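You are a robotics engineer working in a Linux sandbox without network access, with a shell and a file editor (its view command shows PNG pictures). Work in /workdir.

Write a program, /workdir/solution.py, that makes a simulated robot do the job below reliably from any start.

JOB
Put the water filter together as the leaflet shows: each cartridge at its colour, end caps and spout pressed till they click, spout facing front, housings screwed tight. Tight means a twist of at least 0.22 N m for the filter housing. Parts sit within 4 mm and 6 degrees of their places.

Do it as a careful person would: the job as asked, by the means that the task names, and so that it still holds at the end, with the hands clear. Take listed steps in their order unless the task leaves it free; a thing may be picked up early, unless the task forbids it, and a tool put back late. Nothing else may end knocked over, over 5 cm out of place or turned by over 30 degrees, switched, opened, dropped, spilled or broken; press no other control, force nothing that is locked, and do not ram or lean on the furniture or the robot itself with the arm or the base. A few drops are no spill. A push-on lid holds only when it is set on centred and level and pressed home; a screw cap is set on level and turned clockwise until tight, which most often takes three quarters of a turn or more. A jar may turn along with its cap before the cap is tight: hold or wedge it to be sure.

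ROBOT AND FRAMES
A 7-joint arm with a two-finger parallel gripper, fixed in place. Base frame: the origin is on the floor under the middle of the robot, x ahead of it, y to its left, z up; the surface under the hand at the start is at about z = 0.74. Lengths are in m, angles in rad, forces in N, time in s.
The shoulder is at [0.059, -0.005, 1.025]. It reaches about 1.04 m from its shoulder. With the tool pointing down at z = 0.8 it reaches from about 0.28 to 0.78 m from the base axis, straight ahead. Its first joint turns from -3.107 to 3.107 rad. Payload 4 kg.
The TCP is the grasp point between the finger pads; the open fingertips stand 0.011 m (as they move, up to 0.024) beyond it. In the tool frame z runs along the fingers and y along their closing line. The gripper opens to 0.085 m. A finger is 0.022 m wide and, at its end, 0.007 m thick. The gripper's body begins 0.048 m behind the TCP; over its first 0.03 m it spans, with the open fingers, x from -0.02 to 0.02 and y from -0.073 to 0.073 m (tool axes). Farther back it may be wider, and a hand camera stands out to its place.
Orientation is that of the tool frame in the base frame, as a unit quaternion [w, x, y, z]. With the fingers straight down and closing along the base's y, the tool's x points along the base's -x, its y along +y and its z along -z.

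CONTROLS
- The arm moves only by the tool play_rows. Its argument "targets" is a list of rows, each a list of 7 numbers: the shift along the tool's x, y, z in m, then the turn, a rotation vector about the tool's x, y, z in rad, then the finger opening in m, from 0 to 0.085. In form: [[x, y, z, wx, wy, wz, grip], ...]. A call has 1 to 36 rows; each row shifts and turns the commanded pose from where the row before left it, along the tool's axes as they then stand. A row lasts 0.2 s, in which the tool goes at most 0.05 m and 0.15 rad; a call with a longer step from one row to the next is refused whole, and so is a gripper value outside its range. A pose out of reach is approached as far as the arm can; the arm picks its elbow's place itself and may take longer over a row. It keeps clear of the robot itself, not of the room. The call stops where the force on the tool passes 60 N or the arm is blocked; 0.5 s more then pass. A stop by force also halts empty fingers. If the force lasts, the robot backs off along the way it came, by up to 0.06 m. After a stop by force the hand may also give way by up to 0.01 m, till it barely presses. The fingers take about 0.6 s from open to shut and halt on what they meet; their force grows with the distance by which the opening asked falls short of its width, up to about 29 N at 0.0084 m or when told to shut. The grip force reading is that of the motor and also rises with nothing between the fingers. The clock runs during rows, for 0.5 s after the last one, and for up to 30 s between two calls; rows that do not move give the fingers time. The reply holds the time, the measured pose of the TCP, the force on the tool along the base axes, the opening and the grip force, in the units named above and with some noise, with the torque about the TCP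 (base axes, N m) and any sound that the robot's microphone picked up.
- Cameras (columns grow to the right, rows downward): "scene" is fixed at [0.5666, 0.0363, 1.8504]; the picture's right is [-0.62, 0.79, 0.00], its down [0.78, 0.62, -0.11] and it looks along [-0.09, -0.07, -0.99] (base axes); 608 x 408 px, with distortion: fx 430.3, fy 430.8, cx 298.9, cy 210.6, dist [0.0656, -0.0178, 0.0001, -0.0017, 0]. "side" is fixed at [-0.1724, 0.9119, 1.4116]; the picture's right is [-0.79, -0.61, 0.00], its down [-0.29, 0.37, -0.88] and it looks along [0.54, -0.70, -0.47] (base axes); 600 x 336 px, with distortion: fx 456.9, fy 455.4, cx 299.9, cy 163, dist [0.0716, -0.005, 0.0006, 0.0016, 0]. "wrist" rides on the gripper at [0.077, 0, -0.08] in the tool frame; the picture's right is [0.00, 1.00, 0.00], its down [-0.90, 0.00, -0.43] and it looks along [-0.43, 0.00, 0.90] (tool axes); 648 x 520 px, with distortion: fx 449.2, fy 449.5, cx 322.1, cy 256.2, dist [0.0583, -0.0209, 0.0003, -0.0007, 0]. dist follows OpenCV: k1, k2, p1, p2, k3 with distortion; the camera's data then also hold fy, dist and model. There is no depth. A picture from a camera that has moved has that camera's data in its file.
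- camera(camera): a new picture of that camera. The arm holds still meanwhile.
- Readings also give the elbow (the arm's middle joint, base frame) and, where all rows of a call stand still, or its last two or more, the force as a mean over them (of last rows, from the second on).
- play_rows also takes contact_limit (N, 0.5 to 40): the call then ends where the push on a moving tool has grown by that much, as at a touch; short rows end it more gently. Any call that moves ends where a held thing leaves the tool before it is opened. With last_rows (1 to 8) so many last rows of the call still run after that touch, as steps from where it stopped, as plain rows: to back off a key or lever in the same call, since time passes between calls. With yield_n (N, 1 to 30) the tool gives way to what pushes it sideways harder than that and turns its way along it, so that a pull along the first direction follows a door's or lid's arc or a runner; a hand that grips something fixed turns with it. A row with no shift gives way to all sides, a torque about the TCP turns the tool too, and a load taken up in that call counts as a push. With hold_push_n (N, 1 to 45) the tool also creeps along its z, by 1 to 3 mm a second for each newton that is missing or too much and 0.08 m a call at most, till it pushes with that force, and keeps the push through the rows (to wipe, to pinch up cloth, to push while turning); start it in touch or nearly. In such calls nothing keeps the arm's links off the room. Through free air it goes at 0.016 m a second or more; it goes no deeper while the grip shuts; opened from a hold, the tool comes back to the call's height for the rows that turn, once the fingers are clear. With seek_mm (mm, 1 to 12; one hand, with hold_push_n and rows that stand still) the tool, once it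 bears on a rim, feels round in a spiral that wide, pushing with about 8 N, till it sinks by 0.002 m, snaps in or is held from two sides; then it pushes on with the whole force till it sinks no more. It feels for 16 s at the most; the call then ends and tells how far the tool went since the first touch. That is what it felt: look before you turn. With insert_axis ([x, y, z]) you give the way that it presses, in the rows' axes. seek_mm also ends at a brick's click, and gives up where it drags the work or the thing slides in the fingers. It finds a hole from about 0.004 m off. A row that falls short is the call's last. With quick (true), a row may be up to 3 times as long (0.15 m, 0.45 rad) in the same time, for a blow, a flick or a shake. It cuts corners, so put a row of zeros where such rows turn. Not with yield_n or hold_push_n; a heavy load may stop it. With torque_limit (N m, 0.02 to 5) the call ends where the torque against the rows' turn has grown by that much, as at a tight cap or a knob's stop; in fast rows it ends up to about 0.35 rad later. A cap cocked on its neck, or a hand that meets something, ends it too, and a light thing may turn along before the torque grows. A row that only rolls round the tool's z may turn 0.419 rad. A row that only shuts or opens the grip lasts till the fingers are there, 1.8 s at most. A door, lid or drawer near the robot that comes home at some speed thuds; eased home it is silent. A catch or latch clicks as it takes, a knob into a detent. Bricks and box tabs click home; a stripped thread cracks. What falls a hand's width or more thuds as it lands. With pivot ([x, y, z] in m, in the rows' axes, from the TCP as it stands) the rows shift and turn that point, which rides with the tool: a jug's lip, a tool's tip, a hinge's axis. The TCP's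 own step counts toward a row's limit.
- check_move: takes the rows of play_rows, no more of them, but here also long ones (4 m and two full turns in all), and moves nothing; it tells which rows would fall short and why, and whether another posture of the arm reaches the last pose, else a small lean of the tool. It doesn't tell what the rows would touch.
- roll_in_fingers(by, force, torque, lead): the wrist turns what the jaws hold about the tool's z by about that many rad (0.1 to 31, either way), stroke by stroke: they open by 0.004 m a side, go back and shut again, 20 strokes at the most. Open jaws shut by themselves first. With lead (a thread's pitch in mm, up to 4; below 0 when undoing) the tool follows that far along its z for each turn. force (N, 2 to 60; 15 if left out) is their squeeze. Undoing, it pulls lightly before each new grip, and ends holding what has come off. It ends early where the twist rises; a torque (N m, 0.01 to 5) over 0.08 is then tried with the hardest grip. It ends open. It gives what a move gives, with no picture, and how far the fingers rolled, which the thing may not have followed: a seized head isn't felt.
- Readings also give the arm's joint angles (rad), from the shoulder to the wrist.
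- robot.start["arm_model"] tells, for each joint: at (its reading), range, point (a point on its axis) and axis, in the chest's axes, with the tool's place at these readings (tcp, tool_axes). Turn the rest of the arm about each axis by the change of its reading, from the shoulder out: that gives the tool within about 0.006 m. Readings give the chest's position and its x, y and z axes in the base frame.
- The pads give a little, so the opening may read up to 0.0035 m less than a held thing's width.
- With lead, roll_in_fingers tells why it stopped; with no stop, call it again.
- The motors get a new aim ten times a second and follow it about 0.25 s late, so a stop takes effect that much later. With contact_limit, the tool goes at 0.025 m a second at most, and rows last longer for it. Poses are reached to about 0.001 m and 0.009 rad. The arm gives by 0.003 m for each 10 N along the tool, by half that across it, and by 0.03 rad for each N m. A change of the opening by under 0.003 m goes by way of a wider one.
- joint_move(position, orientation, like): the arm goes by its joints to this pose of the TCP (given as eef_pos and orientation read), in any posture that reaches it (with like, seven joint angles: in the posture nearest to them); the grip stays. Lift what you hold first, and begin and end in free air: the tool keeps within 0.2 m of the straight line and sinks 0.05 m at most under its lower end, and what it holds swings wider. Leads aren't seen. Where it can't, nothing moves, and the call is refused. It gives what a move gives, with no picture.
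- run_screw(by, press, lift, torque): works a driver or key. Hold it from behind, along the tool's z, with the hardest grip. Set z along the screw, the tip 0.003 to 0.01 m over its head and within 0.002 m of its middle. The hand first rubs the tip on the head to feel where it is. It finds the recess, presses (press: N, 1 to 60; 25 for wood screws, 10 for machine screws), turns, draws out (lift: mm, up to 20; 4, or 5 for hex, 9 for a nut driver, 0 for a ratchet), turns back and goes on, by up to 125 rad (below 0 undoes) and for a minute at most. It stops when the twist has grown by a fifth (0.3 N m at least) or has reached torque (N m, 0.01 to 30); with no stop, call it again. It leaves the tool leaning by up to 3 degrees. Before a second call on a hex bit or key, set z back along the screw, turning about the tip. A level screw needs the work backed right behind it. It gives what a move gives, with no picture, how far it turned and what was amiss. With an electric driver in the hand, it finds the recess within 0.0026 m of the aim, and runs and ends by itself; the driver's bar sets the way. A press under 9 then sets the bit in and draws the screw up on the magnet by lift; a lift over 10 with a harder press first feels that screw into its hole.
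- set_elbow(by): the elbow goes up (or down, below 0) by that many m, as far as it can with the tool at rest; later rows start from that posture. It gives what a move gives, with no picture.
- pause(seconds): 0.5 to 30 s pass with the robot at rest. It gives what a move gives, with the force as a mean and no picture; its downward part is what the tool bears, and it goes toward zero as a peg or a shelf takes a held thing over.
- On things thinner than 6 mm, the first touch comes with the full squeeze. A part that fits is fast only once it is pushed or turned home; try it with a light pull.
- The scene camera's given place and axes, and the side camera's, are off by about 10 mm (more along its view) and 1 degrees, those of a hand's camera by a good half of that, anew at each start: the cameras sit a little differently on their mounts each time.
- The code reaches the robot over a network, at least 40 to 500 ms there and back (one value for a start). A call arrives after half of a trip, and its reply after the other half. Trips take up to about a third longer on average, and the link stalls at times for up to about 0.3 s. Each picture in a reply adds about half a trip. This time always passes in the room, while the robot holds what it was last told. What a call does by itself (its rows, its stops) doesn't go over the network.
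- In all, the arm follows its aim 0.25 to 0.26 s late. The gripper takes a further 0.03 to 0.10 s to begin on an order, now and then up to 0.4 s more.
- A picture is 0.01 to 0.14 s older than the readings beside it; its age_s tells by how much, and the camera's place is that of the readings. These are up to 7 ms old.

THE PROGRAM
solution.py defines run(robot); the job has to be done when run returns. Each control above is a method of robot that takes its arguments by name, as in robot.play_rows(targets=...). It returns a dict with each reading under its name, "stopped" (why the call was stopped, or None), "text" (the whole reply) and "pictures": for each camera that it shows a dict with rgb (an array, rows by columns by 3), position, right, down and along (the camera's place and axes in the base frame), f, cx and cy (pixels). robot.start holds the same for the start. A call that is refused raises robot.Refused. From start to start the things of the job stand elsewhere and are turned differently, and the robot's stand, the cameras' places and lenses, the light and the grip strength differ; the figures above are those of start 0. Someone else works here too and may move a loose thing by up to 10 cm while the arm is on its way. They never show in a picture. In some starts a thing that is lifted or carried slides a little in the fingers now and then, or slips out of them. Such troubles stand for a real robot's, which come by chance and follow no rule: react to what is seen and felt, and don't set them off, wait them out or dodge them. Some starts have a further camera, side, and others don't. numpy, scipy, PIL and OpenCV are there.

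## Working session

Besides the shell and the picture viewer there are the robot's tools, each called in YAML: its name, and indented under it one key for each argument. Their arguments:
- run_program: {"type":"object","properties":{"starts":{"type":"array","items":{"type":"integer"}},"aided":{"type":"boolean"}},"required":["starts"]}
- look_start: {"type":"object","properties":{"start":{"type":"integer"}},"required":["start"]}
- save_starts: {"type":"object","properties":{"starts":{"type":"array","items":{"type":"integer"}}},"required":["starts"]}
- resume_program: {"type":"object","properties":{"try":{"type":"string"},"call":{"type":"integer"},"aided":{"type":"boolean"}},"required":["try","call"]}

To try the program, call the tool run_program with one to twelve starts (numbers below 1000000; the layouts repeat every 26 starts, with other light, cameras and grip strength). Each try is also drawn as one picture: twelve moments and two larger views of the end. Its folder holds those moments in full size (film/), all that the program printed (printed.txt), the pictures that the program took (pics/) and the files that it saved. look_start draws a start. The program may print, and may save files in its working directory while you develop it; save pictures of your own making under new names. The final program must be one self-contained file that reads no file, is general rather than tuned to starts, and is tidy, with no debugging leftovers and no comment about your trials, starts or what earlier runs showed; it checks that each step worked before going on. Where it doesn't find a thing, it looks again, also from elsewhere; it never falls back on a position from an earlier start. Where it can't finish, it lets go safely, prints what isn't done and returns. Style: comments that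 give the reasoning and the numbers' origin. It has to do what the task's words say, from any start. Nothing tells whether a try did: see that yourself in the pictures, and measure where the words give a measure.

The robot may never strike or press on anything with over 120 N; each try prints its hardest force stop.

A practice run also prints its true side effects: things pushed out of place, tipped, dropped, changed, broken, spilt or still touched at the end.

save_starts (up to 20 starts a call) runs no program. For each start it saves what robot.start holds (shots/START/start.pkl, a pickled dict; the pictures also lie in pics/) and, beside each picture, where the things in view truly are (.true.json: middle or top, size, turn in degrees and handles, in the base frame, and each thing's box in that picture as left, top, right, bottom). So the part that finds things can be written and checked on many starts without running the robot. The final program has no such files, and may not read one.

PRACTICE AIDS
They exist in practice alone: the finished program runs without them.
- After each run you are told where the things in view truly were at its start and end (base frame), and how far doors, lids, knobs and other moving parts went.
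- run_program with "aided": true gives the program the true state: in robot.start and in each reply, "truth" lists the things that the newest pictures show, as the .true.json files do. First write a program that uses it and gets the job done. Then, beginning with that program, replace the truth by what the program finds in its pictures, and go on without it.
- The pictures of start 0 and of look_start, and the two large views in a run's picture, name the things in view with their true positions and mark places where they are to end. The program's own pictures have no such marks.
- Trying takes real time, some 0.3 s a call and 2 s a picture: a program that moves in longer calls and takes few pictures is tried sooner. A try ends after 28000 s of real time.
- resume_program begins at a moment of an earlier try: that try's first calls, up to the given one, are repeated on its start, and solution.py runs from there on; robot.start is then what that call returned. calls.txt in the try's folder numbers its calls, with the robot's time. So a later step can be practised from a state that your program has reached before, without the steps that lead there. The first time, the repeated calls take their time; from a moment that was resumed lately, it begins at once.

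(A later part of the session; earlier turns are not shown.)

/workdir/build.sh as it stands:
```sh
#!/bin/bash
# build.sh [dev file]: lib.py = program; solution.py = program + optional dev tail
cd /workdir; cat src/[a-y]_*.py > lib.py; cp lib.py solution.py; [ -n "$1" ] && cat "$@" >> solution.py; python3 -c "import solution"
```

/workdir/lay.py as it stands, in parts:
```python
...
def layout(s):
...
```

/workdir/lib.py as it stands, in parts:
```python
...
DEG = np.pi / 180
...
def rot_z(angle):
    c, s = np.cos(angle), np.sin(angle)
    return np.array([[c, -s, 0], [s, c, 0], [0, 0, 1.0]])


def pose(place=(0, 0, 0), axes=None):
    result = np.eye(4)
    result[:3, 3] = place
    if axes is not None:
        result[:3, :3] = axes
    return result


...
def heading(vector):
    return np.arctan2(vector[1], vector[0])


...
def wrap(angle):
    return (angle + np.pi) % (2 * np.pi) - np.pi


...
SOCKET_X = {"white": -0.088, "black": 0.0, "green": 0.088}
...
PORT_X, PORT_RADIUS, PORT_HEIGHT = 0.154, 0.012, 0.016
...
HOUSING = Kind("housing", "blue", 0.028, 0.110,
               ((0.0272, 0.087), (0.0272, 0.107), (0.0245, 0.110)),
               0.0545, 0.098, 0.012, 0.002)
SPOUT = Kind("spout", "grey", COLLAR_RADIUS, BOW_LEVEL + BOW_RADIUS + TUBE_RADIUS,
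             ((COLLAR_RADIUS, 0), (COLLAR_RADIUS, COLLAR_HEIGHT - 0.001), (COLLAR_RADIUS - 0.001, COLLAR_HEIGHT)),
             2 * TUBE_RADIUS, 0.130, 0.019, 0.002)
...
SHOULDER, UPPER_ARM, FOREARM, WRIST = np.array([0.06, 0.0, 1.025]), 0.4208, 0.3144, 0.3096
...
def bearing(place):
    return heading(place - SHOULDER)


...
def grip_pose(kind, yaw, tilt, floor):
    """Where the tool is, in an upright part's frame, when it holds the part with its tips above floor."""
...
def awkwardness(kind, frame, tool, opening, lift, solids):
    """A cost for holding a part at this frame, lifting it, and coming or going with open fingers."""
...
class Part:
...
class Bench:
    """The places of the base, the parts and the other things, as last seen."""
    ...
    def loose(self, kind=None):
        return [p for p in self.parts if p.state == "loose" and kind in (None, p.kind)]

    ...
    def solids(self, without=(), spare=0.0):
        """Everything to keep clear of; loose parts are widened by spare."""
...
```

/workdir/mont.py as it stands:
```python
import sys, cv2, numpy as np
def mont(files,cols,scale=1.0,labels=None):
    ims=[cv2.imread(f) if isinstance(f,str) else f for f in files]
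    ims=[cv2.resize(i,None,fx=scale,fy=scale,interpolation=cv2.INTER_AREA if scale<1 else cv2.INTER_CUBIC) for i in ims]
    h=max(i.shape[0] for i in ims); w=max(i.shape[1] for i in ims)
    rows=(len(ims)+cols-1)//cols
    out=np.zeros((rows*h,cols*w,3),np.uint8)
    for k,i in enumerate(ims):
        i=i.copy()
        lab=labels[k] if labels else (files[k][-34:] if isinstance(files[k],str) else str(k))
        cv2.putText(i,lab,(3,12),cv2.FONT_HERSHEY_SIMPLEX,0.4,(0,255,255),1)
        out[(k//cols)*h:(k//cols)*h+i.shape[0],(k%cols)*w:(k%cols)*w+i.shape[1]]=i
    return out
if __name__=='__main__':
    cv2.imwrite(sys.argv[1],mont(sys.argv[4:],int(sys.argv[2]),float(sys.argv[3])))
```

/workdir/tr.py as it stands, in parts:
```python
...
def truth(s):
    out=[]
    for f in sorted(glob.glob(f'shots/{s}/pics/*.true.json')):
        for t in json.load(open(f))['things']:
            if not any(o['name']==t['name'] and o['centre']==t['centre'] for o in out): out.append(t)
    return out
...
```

```bash
cd /workdir; cat src/g_job.py; echo ------; cat exp.py; cat lg.sh ov.py; ls runs; nproc
```

```text
# ---------------------------------------------------------------- the job

NEEDED = {GASKET: 3, CAP: 3, HOUSING: 3, **{kind: 1 for kind in CARTRIDGES.values()}}
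ALL_ROUND = np.arange(0, 360, 15) * DEG
MOVED_BY_OTHERS = 0.1


class Job:
    def __init__(self, robot):
        self.arm, self.bench = Arm(robot), Bench()
        self.part = None                # what the fingers hold ...
        self.held = None                # ... and its pose in the tool frame

    # Getting about

    def travel(self, goal, spare=0.0, descend=True):
        arm, bench = self.arm, self.bench
        points = hand_skin(arm.opening)
        if self.part:
            points = np.vstack([points, carry(self.held, skin(self.part.kind))])
        a, b = route(arm.ordered, goal, points, bench.solids(), bench.solids(spare=spare))
        for corner, path in ((a, straight), (b, swing), (goal, straight))[:3 if descend else 2]:
            if not np.allclose(corner, arm.ordered, atol=0.001):
                arm.move(corner, path=path)

    def look(self):
        view = self.arm.look()
        if self.part:
            self.part.pose = view.tool @ self.held
        return view

    def look_at(self, point, distance, yaw, tilt):
        """A picture from as near this viewpoint as the arm can get with room to spare."""
        solids = self.bench.solids(spare=0.03)
        options = [(abs(y - yaw) + 2 * abs(t - tilt) + 6 * (d - distance), camera_pose(point, d, y, t))
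                   for d in distance + np.arange(0, 0.2, 0.04) for y in yaw + np.arange(-60, 61, 15) * DEG
                   for t in tilt + np.arange(-20, 31, 10) * DEG]
        for _, tool in sorted(options, key=lambda option: option[0]):
            if strain(tool) < 0.8 and clearances([tool], hand_skin(OPEN), solids)[0] > 0.03:
                self.travel(tool, MOVED_BY_OTHERS)
                self.arm.hold_still(1)
                return self.look()
        raise Trouble("there is no place to look from")

    def overview(self, bearings):
        """Pictures straight down from 0.59 m over the table: each spans 0.85 by 0.68 m."""
        views = []
        for around in bearings:
            point = np.array([*SHOULDER[:2], TABLE]) + rot_z(around * DEG) @ [0.6, 0, 0]
            self.travel(camera_pose(point, 0.59, 0, 25 * DEG))
            views.append(self.look())
        return views

    # Finding everything

    def set_out(self):
        arm, bench = self.arm, self.bench
        arm.move(raised(arm.ordered, max(0.02, 1.12 - arm.tool[2, 3])))
        arm.take_posture(camera_pose(np.array([0.66, 0, TABLE]), 0.59, 0, 25 * DEG))
        views = self.overview([0])
        arm.wood = views[0].wood
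        views += self.overview([-35, 35])
        if not bench.find_base(views):
            raise Trouble("the base was not found")
        self.take_stock(views)
        self.calibrate(views)
        bench.parts = []
        self.take_stock(views)

    def take_stock(self, views):
        bench = self.bench
        bench.find_fixtures(views)
        bench.parts.append(Part(SPOUT, raised(bench.block, BLOCK_HEIGHT)))
        for kind, count in NEEDED.items():
            bench.find_standing(views, kind, count)

    def calibrate(self, overviews):
        """The camera sits some 7 mm and 0.6 degrees off its nominal seat; views of the base from all round tell how."""
        arm, bench = self.arm, self.bench
        middle = carry(bench.base, [sum(PLATE_X) / 2, 0, 0])
        views = [self.look_at(middle, distance, yaw * DEG, tilt * DEG)
                 for distance, yaw, tilt in ((0.3, 75, 20), (0.3, 0, 45), (0.24, 0, 5), (0.3, -75, 20))]
        fit = bench.fit_base(views + overviews[:1], bench.base, 0.01, 0.015, mount=arm.mount)
        if fit.quality < GOOD_FIT:
            raise Trouble("the camera could not be calibrated on the base")
        arm.mount, bench.base = fit.mount, fit.pose
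        for view in overviews:
            view.set_mount(arm.mount)

    def still_there(self, part, view):
        bench = self.bench
        fit = bench.fit_standing([view], part.kind, part.pose, without=[part])
        if fit.quality > GOOD_FIT:
            part.pose = fit.pose
        return fit.quality > GOOD_FIT

    # Picking up

    def best_release(self, kind, seat, held, lift):
        """The turn of a round part over its seat that suits the arm best, as (cost, the part's pose)."""
        solids = self.bench.solids([p for p in self.bench.parts if p.state == "fitted" and apart(p.pose, seat) < 0.02] + [self.part])
        frames = [seat @ pose(axes=rot_z(yaw)) for yaw in ALL_ROUND]
        return min(((awkwardness(kind, frame, frame @ inverse(held), kind.grip_width + 0.01, lift, solids), frame)
                    for frame in frames), key=lambda option: option[0])

    def best_grip(self, part, seat, lift):
        """The tool's pose in the part's frame. The part stays upright, so one tilt serves both ends."""
        kind, bench = part.kind, self.bench
        solids = bench.solids([part])
        floor = max(kind.tip_floor, bench.table + 0.001 - part.pose[2, 3])
        best, best_cost = None, np.inf
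        for tilt in np.arange(0, 56, 5) * DEG:
            if 2 * tilt ** 2 > best_cost:
                break
            grips = [grip_pose(kind, yaw, tilt, floor) for yaw in ((0, np.pi) if kind is SPOUT else ALL_ROUND)]
            costs = [awkwardness(kind, part.pose, part.pose @ grip, approach_opening(kind), 0.02, solids) for grip in grips]
            if min(costs) < best_cost:
                grip = grips[np.argmin(costs)]
                cost = min(costs) + 2 * tilt ** 2 + self.best_release(kind, raised(seat, max(0, 0.0005 - floor)), inverse(grip), lift)[0]
                if cost < best_cost:
                    best, best_cost = grip, cost
        if best is None:
            raise Trouble(f"the hand can't get at the {kind.name}")
        return best

    def pick(self, part, seat, lift):
        arm, kind = self.arm, part.kind
        grip = self.best_grip(part, seat, lift)
        arm.opening = approach_opening(kind)
        for descend in (False, True):
            self.travel(backed_off(kind, part.pose, part.pose @ grip), 0 if descend else MOVED_BY_OTHERS, descend)
            if not self.still_there(part, self.look()):
                raise Trouble(f"the {kind.name} is not where it was")
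        if apart(arm.ordered, backed_off(kind, part.pose, part.pose @ grip)) > 0.002:
            arm.move(backed_off(kind, part.pose, part.pose @ grip))
        if arm.feel(part.pose @ grip, 4):
            raise Trouble(f"the fingers met something on the way to the {kind.name}")
        arm.set_fingers(0)
        if abs(arm.width - kind.grip_width) > 0.004:
            raise Trouble(f"the fingers closed to {arm.width * 1000:.0f} mm on the {kind.name}")
        # The closing fingers have centred the part between them.
        self.part, self.held, part.state = part, inverse(arm.tool) @ part.pose, "held"
        self.held[1, 3] = 0
        arm.move(raised(arm.ordered, 0.02), 0.01)
        self.check_hold(self.look())

    def check_hold(self, view):
        """Measure how the part sits in the fingers now. The pads leave it free only in their own plane."""
        kind = self.part.kind
        fit = fit_outlines([view], part_pieces(kind), view.tool @ self.held, [0.002, 0.0003, 0.002, 0.005, 0.03, 0],
                           0.003, axes=view.tool[:3, :3])
        return fit

    # Setting down

    def line_up(self, seat, entry):
        """Hold the part 3 mm over where it begins to enter its seat; gives the part's pose when seated."""
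        arm, bench = self.arm, self.bench
        _, frame = self.best_release(self.part.kind, seat, self.held, entry + 0.01)
        self.travel(raised(frame, entry + 0.01) @ inverse(self.held), MOVED_BY_OTHERS)
        view = self.look()
        self.check_hold(view)
        bench.fit_base([view], bench.base, 0.002, 0.003)
        arm.move(raised(frame, entry + 0.003) @ inverse(self.held), 0.005)
        return frame

    def let_go(self, frame):
        arm, part = self.arm, self.part
        part.pose, part.state, self.part = frame, "fitted", None
        arm.set_fingers(part.kind.grip_width + 0.01)
        arm.move(backed_off(part.kind, frame, arm.ordered), 0.015)
        view = self.look()
        return self.bench.fit_standing([view], part.kind, frame, without=[part])

    def nearest(self, kind):
        return min(self.bench.loose(kind), key=lambda part: np.linalg.norm(part.pose[:3, 3] - SHOULDER))

    def fit_gasket(self, colour):
        seat = self.bench.base @ pose([SOCKET_X[colour], 0, 0])
        self.pick(self.nearest(GASKET), seat, NECK_HEIGHT + 0.01)
        frame = self.line_up(raised(seat, 0.0035), NECK_HEIGHT - 0.0035)
        self.arm.feel(raised(frame, -0.002) @ inverse(self.held), 3)
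        self.check_hold(self.look())
        self.let_go(raised(frame, -0.0035))

    def fit_cartridge(self, colour):
        seat = self.bench.base @ pose([SOCKET_X[colour], 0, 0])
        self.pick(self.nearest(CARTRIDGES[colour]), seat, NECK_HEIGHT + 0.01)
        frame = self.line_up(seat, NECK_HEIGHT)
        self.arm.feel(raised(frame, -0.003) @ inverse(self.held), 4)
        self.check_hold(self.look())
        self.let_go(frame)


def approach_opening(kind):
    return min(kind.grip_width + 0.02, OPEN)
------
def run(robot):
    job=restore(robot,'/workdir/runs/008_start1/ck_311.pkl'); arm,bench=job.arm,job.bench
    try:
        arm.aim=arm.reading
        arm.move(raised(arm.ordered,.12)); arm.take_posture(pose([.55,-.05,1.03],hand_axes(0,0)))
        bench.parts.append(Part(HOUSING,pose([.5886,-.2996,.74])))
        for colour,mode in zip(SOCKET_X,(0,1)):
            seat=bench.base@pose([SOCKET_X[colour],0,.005])
            job.pick(job.nearest(HOUSING),seat,.105)
            frame=job.line_up(seat,.094)
            def dz(): log('   off seat',mm((arm.tool@held-frame)[:3,3]),'yaw %.2f'%heading((arm.tool@held)[:,0]),arm.reply['moment'],arm.reply['joint angles'][6]); log('   seat',mm((arm.tool@held-frame)[:3,3]),'yaw %.2f'%heading((arm.tool@held)[:,0]))
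            held=job.held
            arm.feel(raised(frame,.02)@inverse(job.held),4); dz()
            job.check_hold(job.look())
            arm.feel(raised(frame,-.003)@inverse(job.held),4); dz()
            job.check_hold(job.look()); save(job,'housing on neck')
            if mode==0:
                arm.call('roll_in_fingers',by=12,force=20,torque=.3,lead=3); dz(); arm.aim=arm.reading
                job.look()
                arm.set_fingers(0)
                for i in range(4):
                    arm.follow([arm.ordered@pose(axes=rot_z(.02))]); dz()
                    if abs(arm.reply['moment'][2])>.3: break
                arm.aim=arm.reading
            else:
                arm.follow([arm.ordered@pose(axes=rot_z(-.3*(i+1))) for i in range(4)]); dz()
                for k in range(4):
                    for j in range(3):
                        s=arm.follow([arm.ordered@pose([0,0,.0001*(i+1)],rot_z(.2*(i+1))) for i in range(4)],torque_limit=.1); dz()
                        if s: break
                    if s: break
                    arm.set_fingers(.066); arm.follow([arm.ordered@pose(axes=rot_z(-.4*(i+1))) for i in range(6)]); arm.set_fingers(0)
                arm.aim=arm.reading
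                for k in range(3):
                    s=arm.follow([arm.ordered@pose(axes=rot_z(.02*(i+1))) for i in range(15)],torque_limit=.25); dz(); arm.aim=arm.reading
                    if s: break
                arm.hold_still(3); dz()
            job.let_go(frame); save(job,'housing')
    except Exception:
        import traceback; traceback.print_exc()
    dump()
#!/bin/bash
# lg.sh run from to [width]
awk -v a=$2 -v b=$3 '/^#/{n=substr($1,2)+0} n>=a&&n<=b' runs/$1*/log.txt | grep -v "^   bias\| camera " | sed "s/ j=\[[^]]*\]//; s/ mean force:/ mF/; s/('targets', //; s/, /,/g; s/the force on the tool changed by.*as the tool got/TOUCH/" | cut -c1-${4:-700} | awk '/^   off/{printf " OFF %s",$2;next}{printf "\n%s",$0}'; echo
"""ov.py run fit... : overlay fits"""
from lib import *
import pickle,json,glob,sys
from mont import mont
class Run:
    def __init__(s,run):
        s.d=glob.glob(f'runs/{run}*')[0]; V,s.fits=pickle.load(open(s.d+'/fits.pkl','rb')); s.V={v[0]:v for v in V}
        s.files=sorted(glob.glob(s.d+'/pics/*_wrist.png'),key=lambda f:int(f.split('/')[-1].split('_')[0]))
        s.files=dict(zip([v[0] for v in V][::-1],s.files[::-1]))
    def view(s,n):
        f=s.files[n]; p=json.load(open(f[:-3]+'json')); p['rgb']=cv2.imread(f)[...,::-1]
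        _,op,wood,mount=s.V[n]; v=View(p,op,mount); v.wood=wood; v.n=n; return v
def draw(v,pieces,frame,col=(0,255,0),im=None,k=2):
    if im is None: im=cv2.resize(v.rgb[...,::-1].astype(np.uint8),None,fx=k,fy=k,interpolation=cv2.INTER_CUBIC)
    for c,b in pieces:
        p,_=(tube_sides if b.shape==TUBE.shape else silhouette)(v,frame,b)
        for x in (v.project(carry(frame,p))+.5)*k-.5: cv2.circle(im,(int(round(x[0])),int(round(x[1]))),1,col,-1)
    return im
if __name__=='__main__':
    R=Run(sys.argv[1]); ims=[]
    for a in sys.argv[2:]:
        if a[0]=='p': ims.append(cv2.resize(R.view(int(a[1:])).rgb[...,::-1].astype(np.uint8),None,fx=2,fy=2)); continue
        f=R.fits[int(a)]; v=R.view(f['views'][0]); ims.append(draw(v,f['pieces'],f['fit']))
    n=len(ims); c=1 if n==1 else 2 if n<=4 else 3 if n<=9 else 4
    cv2.imwrite('v/a.png',mont(ims,c,{1:1,2:.6,3:.4,4:.3}[c],sys.argv[2:]))
003_start1
004_start1
005_start1
006_start1
007_start1
008_start1
009_start1
010_start1
2
```

View /workdir/start0/pics/000_scene.png

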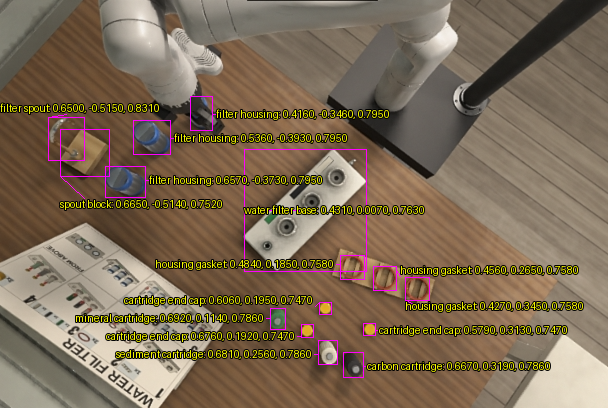

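```bash
cd /workdir; ./lg.sh 010 322 360 900; ls runs/010_start1
```

```text
#322 439.9  move<travel<line_up 6 p=[446.9,-177.7,1002.0] F=[0.2,0.4,-1.1] M=[0.01,0.0,0.0] w=55.7/36  OFF [-0.8,0.8,0.8]
#323 443.8  move<travel<line_up 16 p=[585.0,157.6,1000.8] F=[-0.3,0.1,-0.8] M=[0.01,-0.04,-0.02] w=54.5/35  OFF [0.5,0.2,-0.4]
#324 444.8  move<travel<line_up 1 p=[585.2,157.4,983.3] F=[-0.2,0.0,0.0] M=[0.0,-0.02,-0.01] w=54.5/34  OFF [0.7,0.0,0.3]
   fit 3 check_hold<line_up blue q=0.72 seen=0.75 at=[587.0,157.9,873.4] d=[1.5,-0.1,3.4] r=[-0.11,0.75,-0.0] 
   fit 4 fit_base<line_up grey q=0.99 seen=0.53 at=[577.7,70.3,768.0] d=[0.5,0.2,0.0] r=[0.0,0.0,0.03] 
#326 446.3  move<line_up 2 p=[584.1,157.5,976.3] F=[0.2,0.2,-1.0] M=[-0.01,-0.03,0.02] w=54.5/34  OFF [-0.4,-0.1,-0.2]
#327 452.2  feel [26),('contact_limit',4)] p=[585.0,157.5,898.7] F=[0.7,-0.6,-0.7] M=[0.0,0.02,-0.01] w=54.5/35  OFF [0.5,-0.1,-0.8] OFF seat
   seat [0.4,-0.1,19.2] yaw 0.70
   fit 5 check_hold<run blue q=0.65 seen=0.75 at=[586.9,157.9,789.1] d=[1.6,-0.3,3.4] r=[0.01,0.81,-0.0] 
#329 454.1  feel [8),('contact_limit',4)] p=[584.5,157.2,891.2] F=[0.5,-0.3,-0.2] M=[-0.01,0.0,0.0] w=54.5/34 stopped in row 4: TOUCH OFF [-0.0,-0.5,0.0] OFF seat
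   seat [-0.2,-0.7,11.9] yaw 0.70
   fit 6 check_hold<run blue q=0.68 seen=0.75 at=[585.9,158.2,781.8] d=[1.0,-0.5,3.4] r=[0.14,0.51,0.0] 
=== checkpoint housing on neck call 330
#331 504.0 roll_in_fingers  [('by',12),('force',20),('torque',0.3),('lead',3)] p=[584.7,156.6,885.5] F=[-0.2,-0.2,0.1] M=[0.01,-0.03,-0.01] w=69.2/0 mF [0.29,0.11,-0.18] | fingers rolled: 12.008 | strokes: 5 OFF seat
   seat [0.3,-1.8,6.5] yaw -1.88
#333 505.9  hold_still<set_fingers 1 p=[584.6,156.7,885.6] F=[0.2,0.6,0.1] M=[0.04,-0.03,-0.03] w=55.2/36 mF [-0.09,-0.09,0.3] OFF [-0.1,0.1,0.1]
#334 506.8   1 p=[584.6,156.7,885.6] F=[-0.1,-0.6,0.4] M=[0.01,0.03,0.01] w=55.2/37  OFF [-0.1,0.1,0.1] OFF seat
   seat [-0.0,-0.5,6.1] yaw -1.90
#335 507.6   1 p=[584.6,156.7,885.6] F=[-0.4,-0.3,-0.6] M=[0.0,0.0,0.0] w=55.2/37  OFF [-0.1,0.1,0.1] OFF seat
   seat [0.0,-0.7,6.1] yaw -1.91
#336 508.5   1 p=[584.5,156.7,885.6] F=[0.5,0.5,-0.4] M=[0.02,0.01,0.03] w=55.2/37  OFF [-0.2,0.1,0.1] OFF seat
   seat [-0.1,-0.7,6.1] yaw -1.93
#337 509.4   1 p=[584.5,156.7,885.5] F=[0.1,1.1,-0.4] M=[0.01,0.02,0.02] w=55.2/37  OFF [-0.2,0.1,0.0] OFF seat
   seat [-0.0,-0.7,6.0] yaw -1.96
#338 510.5  hold_still<set_fingers<let_go 1 p=[584.5,156.7,885.6] F=[-0.2,-0.1,-0.6] M=[0.02,0.01,-0.02] w=65.2/0 mF [0.09,0.22,0.4] OFF [-0.0,-0.0,0.1]
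#339 511.8  move<let_go 3 p=[584.3,156.5,913.9] F=[0.4,0.7,0.5] M=[0.04,-0.03,-0.03] w=65.2/0  OFF [-0.2,-0.3,0.3]
   fit 7 fit_standing<let_go blue q=0.38 seen=1.00 at=[586.3,159.1,773.0] d=[1.3,1.4,0.0] r=[0.0,0.0,0.0] 
=== checkpoint housing call 340
#341 520.6  move<travel<pick 34 p=[561.0,-169.7,911.4] F=[1.0,-0.5,-0.2] M=[0.0,-0.03,0.01] w=74.3/0  OFF [-1.2,0.3,1.3]
   fit 8 fit_standing<still_there blue q=0.71 seen=1.00 at=[561.6,-169.8,740.0] d=[0.4,-0.1,0.0] r=[0.0,0.0,0.0] 
#343 522.1  move<travel<pick 2 p=[559.6,-169.4,880.8] F=[0.7,-0.1,0.3] M=[0.01,0.02,-0.01] w=74.3/0  OFF [-1.6,1.0,0.9]
   fit 9 fit_standing<still_there blue q=0.72 seen=1.00 at=[561.6,-169.8,740.0] d=[-0.0,0.1,0.0] r=[0.0,0.0,0.0] 
#345 525.5  feel<pick [12),('contact_limit',4)] p=[561.4,-170.6,847.6] F=[-0.5,0.0,-0.5] M=[-0.03,-0.02,-0.02] w=74.3/0  OFF [0.0,-0.5,1.6]
#346 527.3  hold_still<set_fingers<pick 1 p=[561.4,-170.7,847.5] F=[-0.1,0.1,0.5] M=[-0.03,0.02,-0.01] w=55.6/37 mF [0.14,-0.31,-0.01] OFF [0.0,-0.6,1.5]
#347 528.8  move<pick 4 p=[561.2,-170.4,867.5] F=[0.3,-0.5,-1.2] M=[-0.02,-0.01,0.03] w=55.6/36  OFF [-0.2,-0.3,1.5]
   fit 10 check_hold<pick blue q=0.66 seen=0.77 at=[561.3,-170.2,759.5] d=[0.2,0.1,0.3] r=[0.13,0.38,0.0] 
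#349 531.4  move<travel<line_up 6 p=[561.2,-170.3,1002.8] F=[0.2,-0.6,0.2] M=[0.0,-0.02,-0.01] w=55.6/37  OFF [-0.1,-0.1,1.5]
#350 535.1  move<travel<line_up 15 p=[577.1,69.8,1002.1] F=[0.3,0.6,-0.6] M=[0.0,-0.04,0.0] w=55.6/36  OFF [-0.5,0.1,0.8]
#351 536.0  move<travel<line_up 1 p=[577.5,70.2,984.2] F=[0.2,0.1,0.1] M=[0.03,0.0,0.03] w=55.6/36  OFF [-0.1,0.5,-0.6]
   fit 11 check_hold<line_up blue q=0.69 seen=0.77 at=[577.6,70.6,876.3] d=[0.3,0.0,0.2] r=[0.14,0.43,-0.0] 
   fit 12 fit_base<line_up grey q=0.99 seen=0.30 at=[577.5,70.5,768.0] d=[0.2,0.4,0.0] r=[0.0,0.0,0.02] 
#353 537.6  move<line_up 3 p=[577.2,69.3,977.2] F=[-0.6,0.0,-0.7] M=[0.01,0.02,0.02] w=55.6/37  OFF [-0.2,-0.2,-0.5]
#354 543.6  feel [26),('contact_limit',4)] p=[577.1,69.8,899.9] F=[0.1,0.0,-0.6] M=[-0.01,-0.01,-0.02] w=55.6/36  OFF [-0.3,0.3,-0.8] OFF seat
   seat [-0.4,0.2,19.2] yaw 0.96
   fit 13 check_hold<run blue q=0.66 seen=0.77 at=[577.7,70.3,792.1] d=[0.7,0.0,0.1] r=[0.15,0.61,-0.0] 
#356 545.7  feel [8),('contact_limit',4)] p=[577.5,69.9,889.6] F=[0.3,0.2,0.4] M=[0.02,0.0,0.03] w=55.6/37 stopped in row 5: TOUCH OFF [0.2,0.3,0.0] OFF seat
   seat [0.2,-0.0,8.9] yaw 0.96
   fit 14 check_hold<run blue q=0.66 seen=0.77 at=[577.9,70.7,781.7] d=[0.5,-0.1,0.2] r=[0.21,0.53,0.0] 
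=== checkpoint housing on neck call 357
#358 547.6   4 p=[576.0,69.9,890.1] F=[-6.2,0.2,0.0] M=[-0.1,0.01,-0.53] w=54.8/36  OFF [-2.0,0.4,0.5] OFF seat
   seat [-1.8,0.1,9.4] yaw 2.15
#359 549.1   [4),('torque_limit',0.1)] p=[575.9,69.9,889.7] F=[-5.8,-0.6,-0.1] M=[0.02,-0.03,0.01] w=54.8/35  OFF [-1.6,0.5,0.5] OFF seat
   seat [-1.5,0.3,9.0] yaw 1.37
#360 550.7   [4),('torque_limit',0.1)] p=[575.9,70.0,889.4] F=[-3.8,-0.2,1.3] M=[0.04,-0.1,0.08] w=54.8/35  OFF [-1.2,0.2,0.6] OFF seat
   seat [-0.9,0.1,8.7] yaw 0.57
calls.txt
ck_330.pkl
ck_340.pkl
ck_357.pkl
ck_389.pkl
film
film.png
fits.pkl
log.txt
pics
printed.txt
solution.py
```

```bash
cd /workdir; cat lay.py tr.py t6.py t10.py; cat shots/1/pics/*scene.true.json 2>/dev/null | head -c 3000; ls shots/1 shots/1/pics
```

```text
from lib import *
from tr import truth
def layout(s):
    T=truth(s); out={}
    def P(t,z,dyaw=0): return pose([t['centre'][0],t['centre'][1],z],rot_z((t['yaw']+dyaw)*DEG))
    for t in T:
        n=t['name']
        if n=='water filter base': out['base']=P(t,.768)@pose([-.012,0,0])
        elif n=='housing gasket': out.setdefault('gasket',[]).append(P(t,.756))
        elif n=='cartridge end cap': out.setdefault('cap',[]).append(P(t,.74))
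        elif n=='filter housing': out.setdefault('housing',[]).append(P(t,.74))
        elif n.endswith('cartridge'): out[{'sediment':'white','carbon':'black','mineral':'green'}[n.split()[0]]]=P(t,.74)
        elif n=='spout block': out['block']=P(t,.74,270)@pose([-.015,0,0])
        elif n=='water filter leaflet': out['leaflet']=P(t,.74,90)@pose([-.0965,0,0])
    return out
if __name__=='__main__':
  for s in range(26):
    L=layout(s); b=L['base']; port=carry(b,[PORT_X,0,0])-[.06,0,0]; blk=L['block'][:3,3]-[.06,0,0] if 'block' in L else np.zeros(3)
    print(s,'port r %.3f'%np.hypot(*port[:2]),'final back dir rel radial %4.0f'%(wrap(heading(b[:,1])-heading(port))/DEG),
      'block r %.3f back dir %4.0f'%(np.hypot(*blk[:2]),wrap(heading(-L['block'][:,0])-heading(blk))/DEG) if 'block' in L else '', [len(L.get(k,[])) for k in('gasket','cap','housing')], 'leaf' ,np.round(L['leaflet'][:2,3],2) if 'leaflet' in L else None)
import json,glob,pickle,numpy as np
def truth(s):
    out=[]
    for f in sorted(glob.glob(f'shots/{s}/pics/*.true.json')):
        for t in json.load(open(f))['things']:
            if not any(o['name']==t['name'] and o['centre']==t['centre'] for o in out): out.append(t)
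    return out
if __name__=='__main__':
  for s in range(26):
    T=truth(s); d=pickle.load(open(f'shots/{s}/start.pkl','rb'))
    print('==',s,d['eef_pos'],d['orientation'],'chest',d['chest position'],list(d['pictures']),len(T))
    for n in sorted(set(t['name'] for t in T)):
        ts=[t for t in T if t['name']==n]
        print('   ',n,ts[0]['size'],ts[0]['foot_top_z'],[(t['centre'][0],t['centre'][1],t['yaw']) for t in ts], [k for k in ts[0] if k not in('name','centre','size','yaw','tilt','foot_top_z','box')])
from lib import *
from lay import layout,truth
import time,sys
def bench(s):
    L=layout(s); B=Bench(); B.base=L['base']; B.leaflet=L.get('leaflet')
    sp=[t for t in truth(s) if t['name']=='filter spout']
    if sp:
        t=sp[0]; S=pose([*t['centre'][:2],.7635],rot_z((t['yaw']+270)*DEG))@pose([-.030,0,0]); B.parts.append(Part(SPOUT,S))
    for k,n in((GASKET,'gasket'),(CAP,'cap'),(HOUSING,'housing')): B.parts+=[Part(k,p) for p in L[n]]
    for c in CARTRIDGES:
        if c in L: B.parts.append(Part(CARTRIDGES[c],L[c]))
    return B
if __name__=='__main__':
  for s in range(26):
    B=bench(s); out=[]; t0=time.time()
    for kind,z,entry in ((GASKET,0,.018),(None,0,.018),(CAP,.085,.008),(HOUSING,.005,.096),(SPOUT,.016,.018)):
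        for c,x in (SOCKET_X.items() if kind is not SPOUT else [('',PORT_X)]):
            k=kind or CARTRIDGES[c]; seat=B.base@pose([x,0,z],rot_z(-np.pi/2))
            ps=[p for p in B.parts if p.kind is k and p.state=='loose']
            if not ps: out.append('--'); continue
            p=min(ps,key=lambda p:np.hypot(*p.pose[:2,3])); sol=B.solids(without=p); best=(np.inf,)
            allyaw=np.arange(0,360,15)*DEG
            for tilt in np.arange(0,56,5)*DEG:
                if 2*tilt**2>best[0]: break
                yaws=allyaw if k not in(GASKET,SPOUT) else np.array([0,180])*DEG if k is SPOUT else np.array([70,90,110,-70,-90,-110])*DEG
                a=min((grip_cost(k,p.pose,grip_pose(k,y,tilt),min(OPEN,k.grip_width+.02),.022 if k is SPOUT else .008,sol),y) for y in yaws)
                if a[0]==np.inf: continue
                sol2=[o for o in sol if not (o.round and apart(o.frame,seat)<.01)]
                b=min((grip_cost(k,seat,grip_pose(k,y,tilt),k.grip_width+.01,entry+.006,sol2),y) for y in allyaw)
                best=min(best,(a[0]+b[0]+2*tilt**2,tilt,a[0],b[0]))
            out.append('%s%2.0f/%.1f/%.1f'%(k.name[0],best[1]/DEG,best[2],best[3]) if best[0]<np.inf else k.name+'FAIL')
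            p.pose=seat; p.state='fitted'
    print(s,' '.join(out),round(time.time()-t0))
from ov import *
np.set_printoptions(precision=2,suppress=True,linewidth=200)
M=pickle.load(open('runs/006_start1/log.pkl','rb')); base,mount=pickle.load(open('s1.pkl','rb'))
V=[View(M[i]['pictures']['wrist'],.085,mount) for i in range(11,17)]
blk=pose([.732,-.342,.74],rot_z(148*DEG))
R=.002
block=[('any',np.vstack([lattice(np.array(BLOCK_X)+[cx,-cx],np.array(BLOCK_Y)+[cy,-cy],[cz,BLOCK_HEIGHT-cz]) for cx,cy,cz in R*(1-unit(lattice([0,1,2],[0,1,2],[0,1,2])[1:]))]))]
ims=[]
for vs in [V]+[[v] for v in V]:
    b=fit_outlines(vs,block,blk,[.004,.004,0,0,0,.06],.005)
    S=raised(b.pose,BLOCK_HEIGHT)@pose(axes=rot([0,2*DEG,0]))
    f=fit_outlines(vs,part_pieces(SPOUT),S,[.0007,.0007,.0003,.02,.02,.04],.004,axes=b.pose[:3,:3])
    print('block',round(b.quality,2),b.pose[:2,3]*1000,round(heading(b.pose[:,0])/DEG,1),'spout',round(f.quality,2),f.pose[:3,3]*1000,(inverse(b.pose)@f.pose)[:3,3]*1000,rotvec((inverse(b.pose)@f.pose)[:3,:3])/DEG)
    if len(vs)==1:
        im=draw(vs[0],part_pieces(SPOUT),f.pose); im=draw(vs[0],block,b.pose,(255,0,255),im); c=vs[0].project(carry(f.pose,[.02,0,.07]))*2
        ims.append(cv2.getRectSubPix(im,(520,640),(float(c[0]),float(c[1]))))
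cv2.imwrite('v/a.png',mont(ims,3,1))
{"time_s": 0.0, "things": [{"name": "water filter base", "centre": [0.576, 0.058, 0.763], "size": [0.34, 0.12, 0.046], "yaw": -95.0, "tilt": 0, "foot_top_z": [0.74, 0.786], "box": [274, 163, 324, 276]}, {"name": "housing gasket", "centre": [0.44, 0.494, 0.758], "size": [0.058, 0.058, 0.005], "yaw": -72.0, "tilt": 0, "foot_top_z": [0.756, 0.761], "box": [249, 71, 268, 90]}, {"name": "sediment cartridge", "centre": [0.678, 0.361, 0.786], "size": [0.036, 0.036, 0.093], "yaw": -88.0, "tilt": 0, "foot_top_z": [0.74, 0.833], "box": [328, 108, 341, 129]}, {"name": "housing gasket", "centre": [0.466, 0.413, 0.758], "size": [0.058, 0.058, 0.005], "yaw": -72.0, "tilt": 0, "foot_top_z": [0.756, 0.761], "box": [257, 96, 276, 114]}, {"name": "carbon cartridge", "centre": [0.658, 0.513, 0.786], "size": [0.036, 0.036, 0.093], "yaw": -98.0, "tilt": 0, "foot_top_z": [0.74, 0.833], "box": [322, 61, 335, 84]}, {"name": "housing gasket", "centre": [0.493, 0.332, 0.758], "size": [0.058, 0.058, 0.005], "yaw": -72.0, "tilt": 0, "foot_top_z": [0.756, 0.761], "box": [264, 120, 283, 139]}, {"name": "mineral cartridge", "centre": [0.717, 0.287, 0.786], "size": [0.036, 0.036, 0.093], "yaw": -117.0, "tilt": 0, "foot_top_z": [0.74, 0.833], "box": [340, 132, 355, 152]}, {"name": "cartridge end cap", "centre": [0.712, 0.416, 0.747], "size": [0.028, 0.028, 0.014], "yaw": -95.0, "tilt": 0, "foot_top_z": [0.74, 0.754], "box": [340, 102, 349, 112]}, {"name": "filter housing", "centre": [0.447, -0.178, 0.795], "size": [0.056, 0.056, 0.11], "yaw": -80.0, "tilt": 0, "foot_top_z": [0.74, 0.85], "box": [241, 286, 264, 307]}, {"name": "cartridge end cap", "centre": [0.589, 0.406, 0.747], "size": [0.028, 0.028, 0.014], "yaw": -104.0, "tilt": 0, "foot_top_z": [0.74, 0.754], "box":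 [301, 104, 310, 114]}, {"name": "filter housing", "centre": [0.589, -0.3, 0.795], "size": [0.056, 0.056, 0.11], "yaw": -71.0, "tilt": 0, "foot_top_z": [0.74, 0.85], "box": [292, 331, 313, 355]}, {"name": "cartridge end cap", "centre": [0.601, 0.307, 0.747], "size": [0.028, 0.028, 0.014], "yaw": -99.0, "tilt": 0, "foot_top_z": [0.74, 0.754], "box": [305, 134, 314, 144]}, {"name": "filter housing", "centre": [0.561, -0.17, 0.795], "size": [0.056, 0.056, 0.11], "yaw": -120.0, "tilt": 0, "foot_top_z": [0.74, 0.85], "box": [283, 284, 303, 304]}, {"name": "filter spout", "centre": [0.707, -0.327, 0.831], "size": [0.02, 0.076, 0.171], "yaw": -126.0, "tilt": 2, "foot_top_z": [0.745, 0.917], "box": [335, 346, 358, 365]}, {"name": "water filter leaflet", "centre": [0.81, -0.012, 0.873], "size": [0.42, 0.193, 0.265], "yaw": -77.0, "tilt": 0, "foot_top_z": [0.74, 1.005], "box": [330, 146, 440, 320]}, {"name": "spout block", "centre": [0.719, -0.336, 0.752], "size": [0.07, 0.09, 0.024], "yaw": -126.0, "tilt": 0, "foot_top_z": [0.74, 0.763], "box": [328, 335, 368, 376]}]}shots/1:
pics
start.pkl

shots/1/pics:
000_scene.json
000_scene.png
000_scene.true.json
000_side.json
000_side.png
000_side.true.json
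000_wrist.json
000_wrist.png
000_wrist.true.json
```

```bash
cd /workdir; cat > t11.py <<'E'
from lib import *
from lay import layout,truth
def bench(s):
    L=layout(s); B=Bench(); B.base=L['base']; B.leaflet=L.get('leaflet'); B.block=L.get('block')
    sp=[t for t in truth(s) if t['name']=='filter spout']
    if sp:
        t=sp[0]; S=pose([*t['centre'][:2],.7635],rot_z((t['yaw']+270)*DEG))@pose([-.030,0,0]); B.parts.append(Part(SPOUT,S))
    B.parts+=[Part(HOUSING,B.base@pose([x,0,.005]),'fitted') for x in SOCKET_X.values()]
    return B
if __name__=='__main__':
  for s in range(26):
    B=bench(s)
    if not B.loose(SPOUT): print(s,'no spout'); continue
    p=B.loose(SPOUT)[0]; sol=B.solids([p]); seat=B.base@pose([PORT_X,0,PORT_HEIGHT],rot_z(-np.pi/2))
    out=[]
    for yaw in (0,np.pi):
      for tilt in np.arange(-50,51,5)*DEG:
        g=grip_pose(SPOUT,yaw,tilt,0)
        a=awkwardness(SPOUT,p.pose,p.pose@g,.028,.03,sol); b=awkwardness(SPOUT,seat,seat@g,.02,.03,sol)
        out.append((a+b+2*tilt**2,a,b,yaw/DEG,tilt/DEG))
    best=min(out); pk=min(out,key=lambda o:o[1]+2*(o[4]*DEG)**2); pl=[round(o[2],1) for o in out if o[4]==0]
    rel=wrap(heading(p.pose[:,0])-bearing(p.pose[:3,3]))/DEG; rel2=wrap(heading(seat[:,0])-bearing(seat[:3,3]))/DEG
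    print(s,'r %.2f rel %4.0f | port r %.2f rel %4.0f'%(np.linalg.norm((p.pose[:3,3]-SHOULDER)[:2]),rel,np.linalg.norm((seat[:3,3]-SHOULDER)[:2]),rel2),np.round(best,1),'pick',np.round(pk[1:],1),'vertical place',pl)
E
./build.sh; python3 t11.py
```

```text
0 r 0.80 rel -133 | port r 0.51 rel  -97 [  1.5   0.6   0.1   0.  -35. ] pick [1.0e-01 9.0e-01 1.8e+02 4.0e+01] vertical place [np.float64(0.3), np.float64(0.1)]
1 r 0.75 rel  171 | port r 0.51 rel -176 [3.0e-01 0.0e+00 1.0e-01 1.8e+02 2.0e+01] pick [0.0e+00 1.0e-01 1.8e+02 2.0e+01] vertical place [inf, np.float64(0.0)]
2 r 0.80 rel -170 | port r 0.64 rel  -86 [  0.9   0.    0.5 180.   25. ] pick [  0.    0.5 180.   25. ] vertical place [np.float64(0.1), np.float64(0.3)]
3 r 0.78 rel -148 | port r 0.53 rel  -56 [  2.2   1.1   0.5   0.  -30. ] pick [1.0e-01     inf 1.8e+02 2.5e+01] vertical place [np.float64(0.0), np.float64(0.9)]
4 r 0.71 rel -153 | port r 0.44 rel  144 [2.0e-01 1.0e-01 0.0e+00 1.8e+02 1.0e+01] pick [1.0e-01 0.0e+00 1.8e+02 1.0e+01] vertical place [inf, np.float64(0.0)]
5 r 0.71 rel -145 | port r 0.30 rel   48 [  1.4   0.6   0.    0.  -35. ] pick [  0.  inf 180.  15.] vertical place [np.float64(0.0), inf]
6 r 0.73 rel -124 | port r 0.44 rel   34 [  0.9   0.7   0.    0.  -15. ] pick [1.0e-01     inf 1.8e+02 2.5e+01] vertical place [np.float64(0.0), inf]
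7 r 0.82 rel -164 | port r 0.55 rel  -91 [  1.3   0.    0.7 180.   30. ] pick [  0.    0.7 180.   30. ] vertical place [np.float64(0.2), np.float64(0.2)]
8 r 0.78 rel -177 | port r 0.65 rel -112 [5.0e-01 1.0e-01 1.0e-01 1.8e+02 2.0e+01] pick [1.0e-01 1.0e-01 1.8e+02 2.0e+01] vertical place [np.float64(0.6), np.float64(0.1)]
9 r 0.86 rel  177 | port r 0.68 rel  -88 [    inf 1.0e-01     inf 1.8e+02 3.5e+01] pick [1.0e-01     inf 1.8e+02 3.5e+01] vertical place [inf, inf]
10 r 0.59 rel -143 | port r 0.28 rel  112 [ 1.0e-01  0.0e+00  1.0e-01  1.8e+02 -5.0e+00] pick [0.0e+00 1.0e-01 1.8e+02 0.0e+00] vertical place [np.float64(0.5), np.float64(0.1)]
11 r 0.76 rel  177 | port r 0.44 rel  103 [  0.7   0.    0.4 180.   20. ] pick [  0.    0.4 180.   20. ] vertical place [np.float64(0.4), np.float64(0.1)]
12 r 0.69 rel -139 | port r 0.25 rel   95 [  0.6   0.    0.5 180.   10. ] pick [  0.    0.5 180.   10. ] vertical place [np.float64(0.4), np.float64(0.4)]
13 r 0.65 rel -138 | port r 0.40 rel  138 [1.0e-01 0.0e+00 0.0e+00 1.8e+02 5.0e+00] pick [  0.   0. 180.   5.] vertical place [inf, np.float64(0.0)]
14 r 0.72 rel -135 | port r 0.56 rel  -81 [8.0e-01 1.0e-01 6.0e-01 1.8e+02 1.5e+01] pick [1.0e-01 6.0e-01 1.8e+02 1.5e+01] vertical place [np.float64(0.1), np.float64(0.3)]
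15 r 0.64 rel -157 | port r 0.57 rel  -32 [ inf   0.  inf 180.   0.] pick [  0.  inf 180.   0.] vertical place [np.float64(0.0), inf]
16 r 0.72 rel -146 | port r 0.42 rel  127 [2.0e-01 0.0e+00 1.0e-01 1.8e+02 1.5e+01] pick [0.0e+00 1.0e-01 1.8e+02 1.5e+01] vertical place [np.float64(0.9), np.float64(0.0)]
17 r 0.82 rel -151 | port r 0.62 rel  -80 [  1.4   0.2   0.7 180.   30. ] pick [  0.    0.8 180.   35. ] vertical place [np.float64(0.1), np.float64(0.3)]
18 r 0.81 rel -164 | port r 0.50 rel  -56 [ inf   0.  inf 180.  30.] pick [  0.  inf 180.  30.] vertical place [np.float64(0.0), np.float64(0.9)]
19 r 0.76 rel -165 | port r 0.40 rel   80 [  1.2   0.    0.9 180.   20. ] pick [  0.    0.9 180.   20. ] vertical place [np.float64(0.1), np.float64(0.4)]
20 r 0.72 rel -156 | port r 0.61 rel  -86 [  0.6   0.2   0.4 180.   10. ] pick [  0.    0.4 180.   15. ] vertical place [np.float64(0.1), np.float64(0.3)]
21 r 0.77 rel -130 | port r 0.63 rel -100 [  1.1   0.2   0.4 180.   30. ] pick [  0.2   0.4 180.   30. ] vertical place [np.float64(0.3), np.float64(0.1)]
22 r 0.75 rel -112 | port r 0.65 rel -142 [1.7e+00 8.0e-01 1.0e-01 1.8e+02 3.5e+01] pick [8.0e-01 1.0e-01 1.8e+02 3.5e+01] vertical place [inf, np.float64(0.1)]
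23 r 0.76 rel -149 | port r 0.61 rel -102 [6.0e-01 1.0e-01 3.0e-01 1.8e+02 2.0e+01] pick [1.0e-01 3.0e-01 1.8e+02 2.0e+01] vertical place [np.float64(0.4), np.float64(0.1)]
24 r 0.68 rel  177 | port r 0.34 rel   93 [  0.3   0.    0.3 180.    5. ] pick [  0.    0.3 180.    5. ] vertical place [np.float64(0.2), np.float64(0.2)]
25 r 0.75 rel -145 | port r 0.59 rel  -80 [9.0e-01 1.0e-01 6.0e-01 1.8e+02 2.0e+01] pick [1.0e-01 6.0e-01 1.8e+02 2.0e+01] vertical place [np.float64(0.1), np.float64(0.3)]
```

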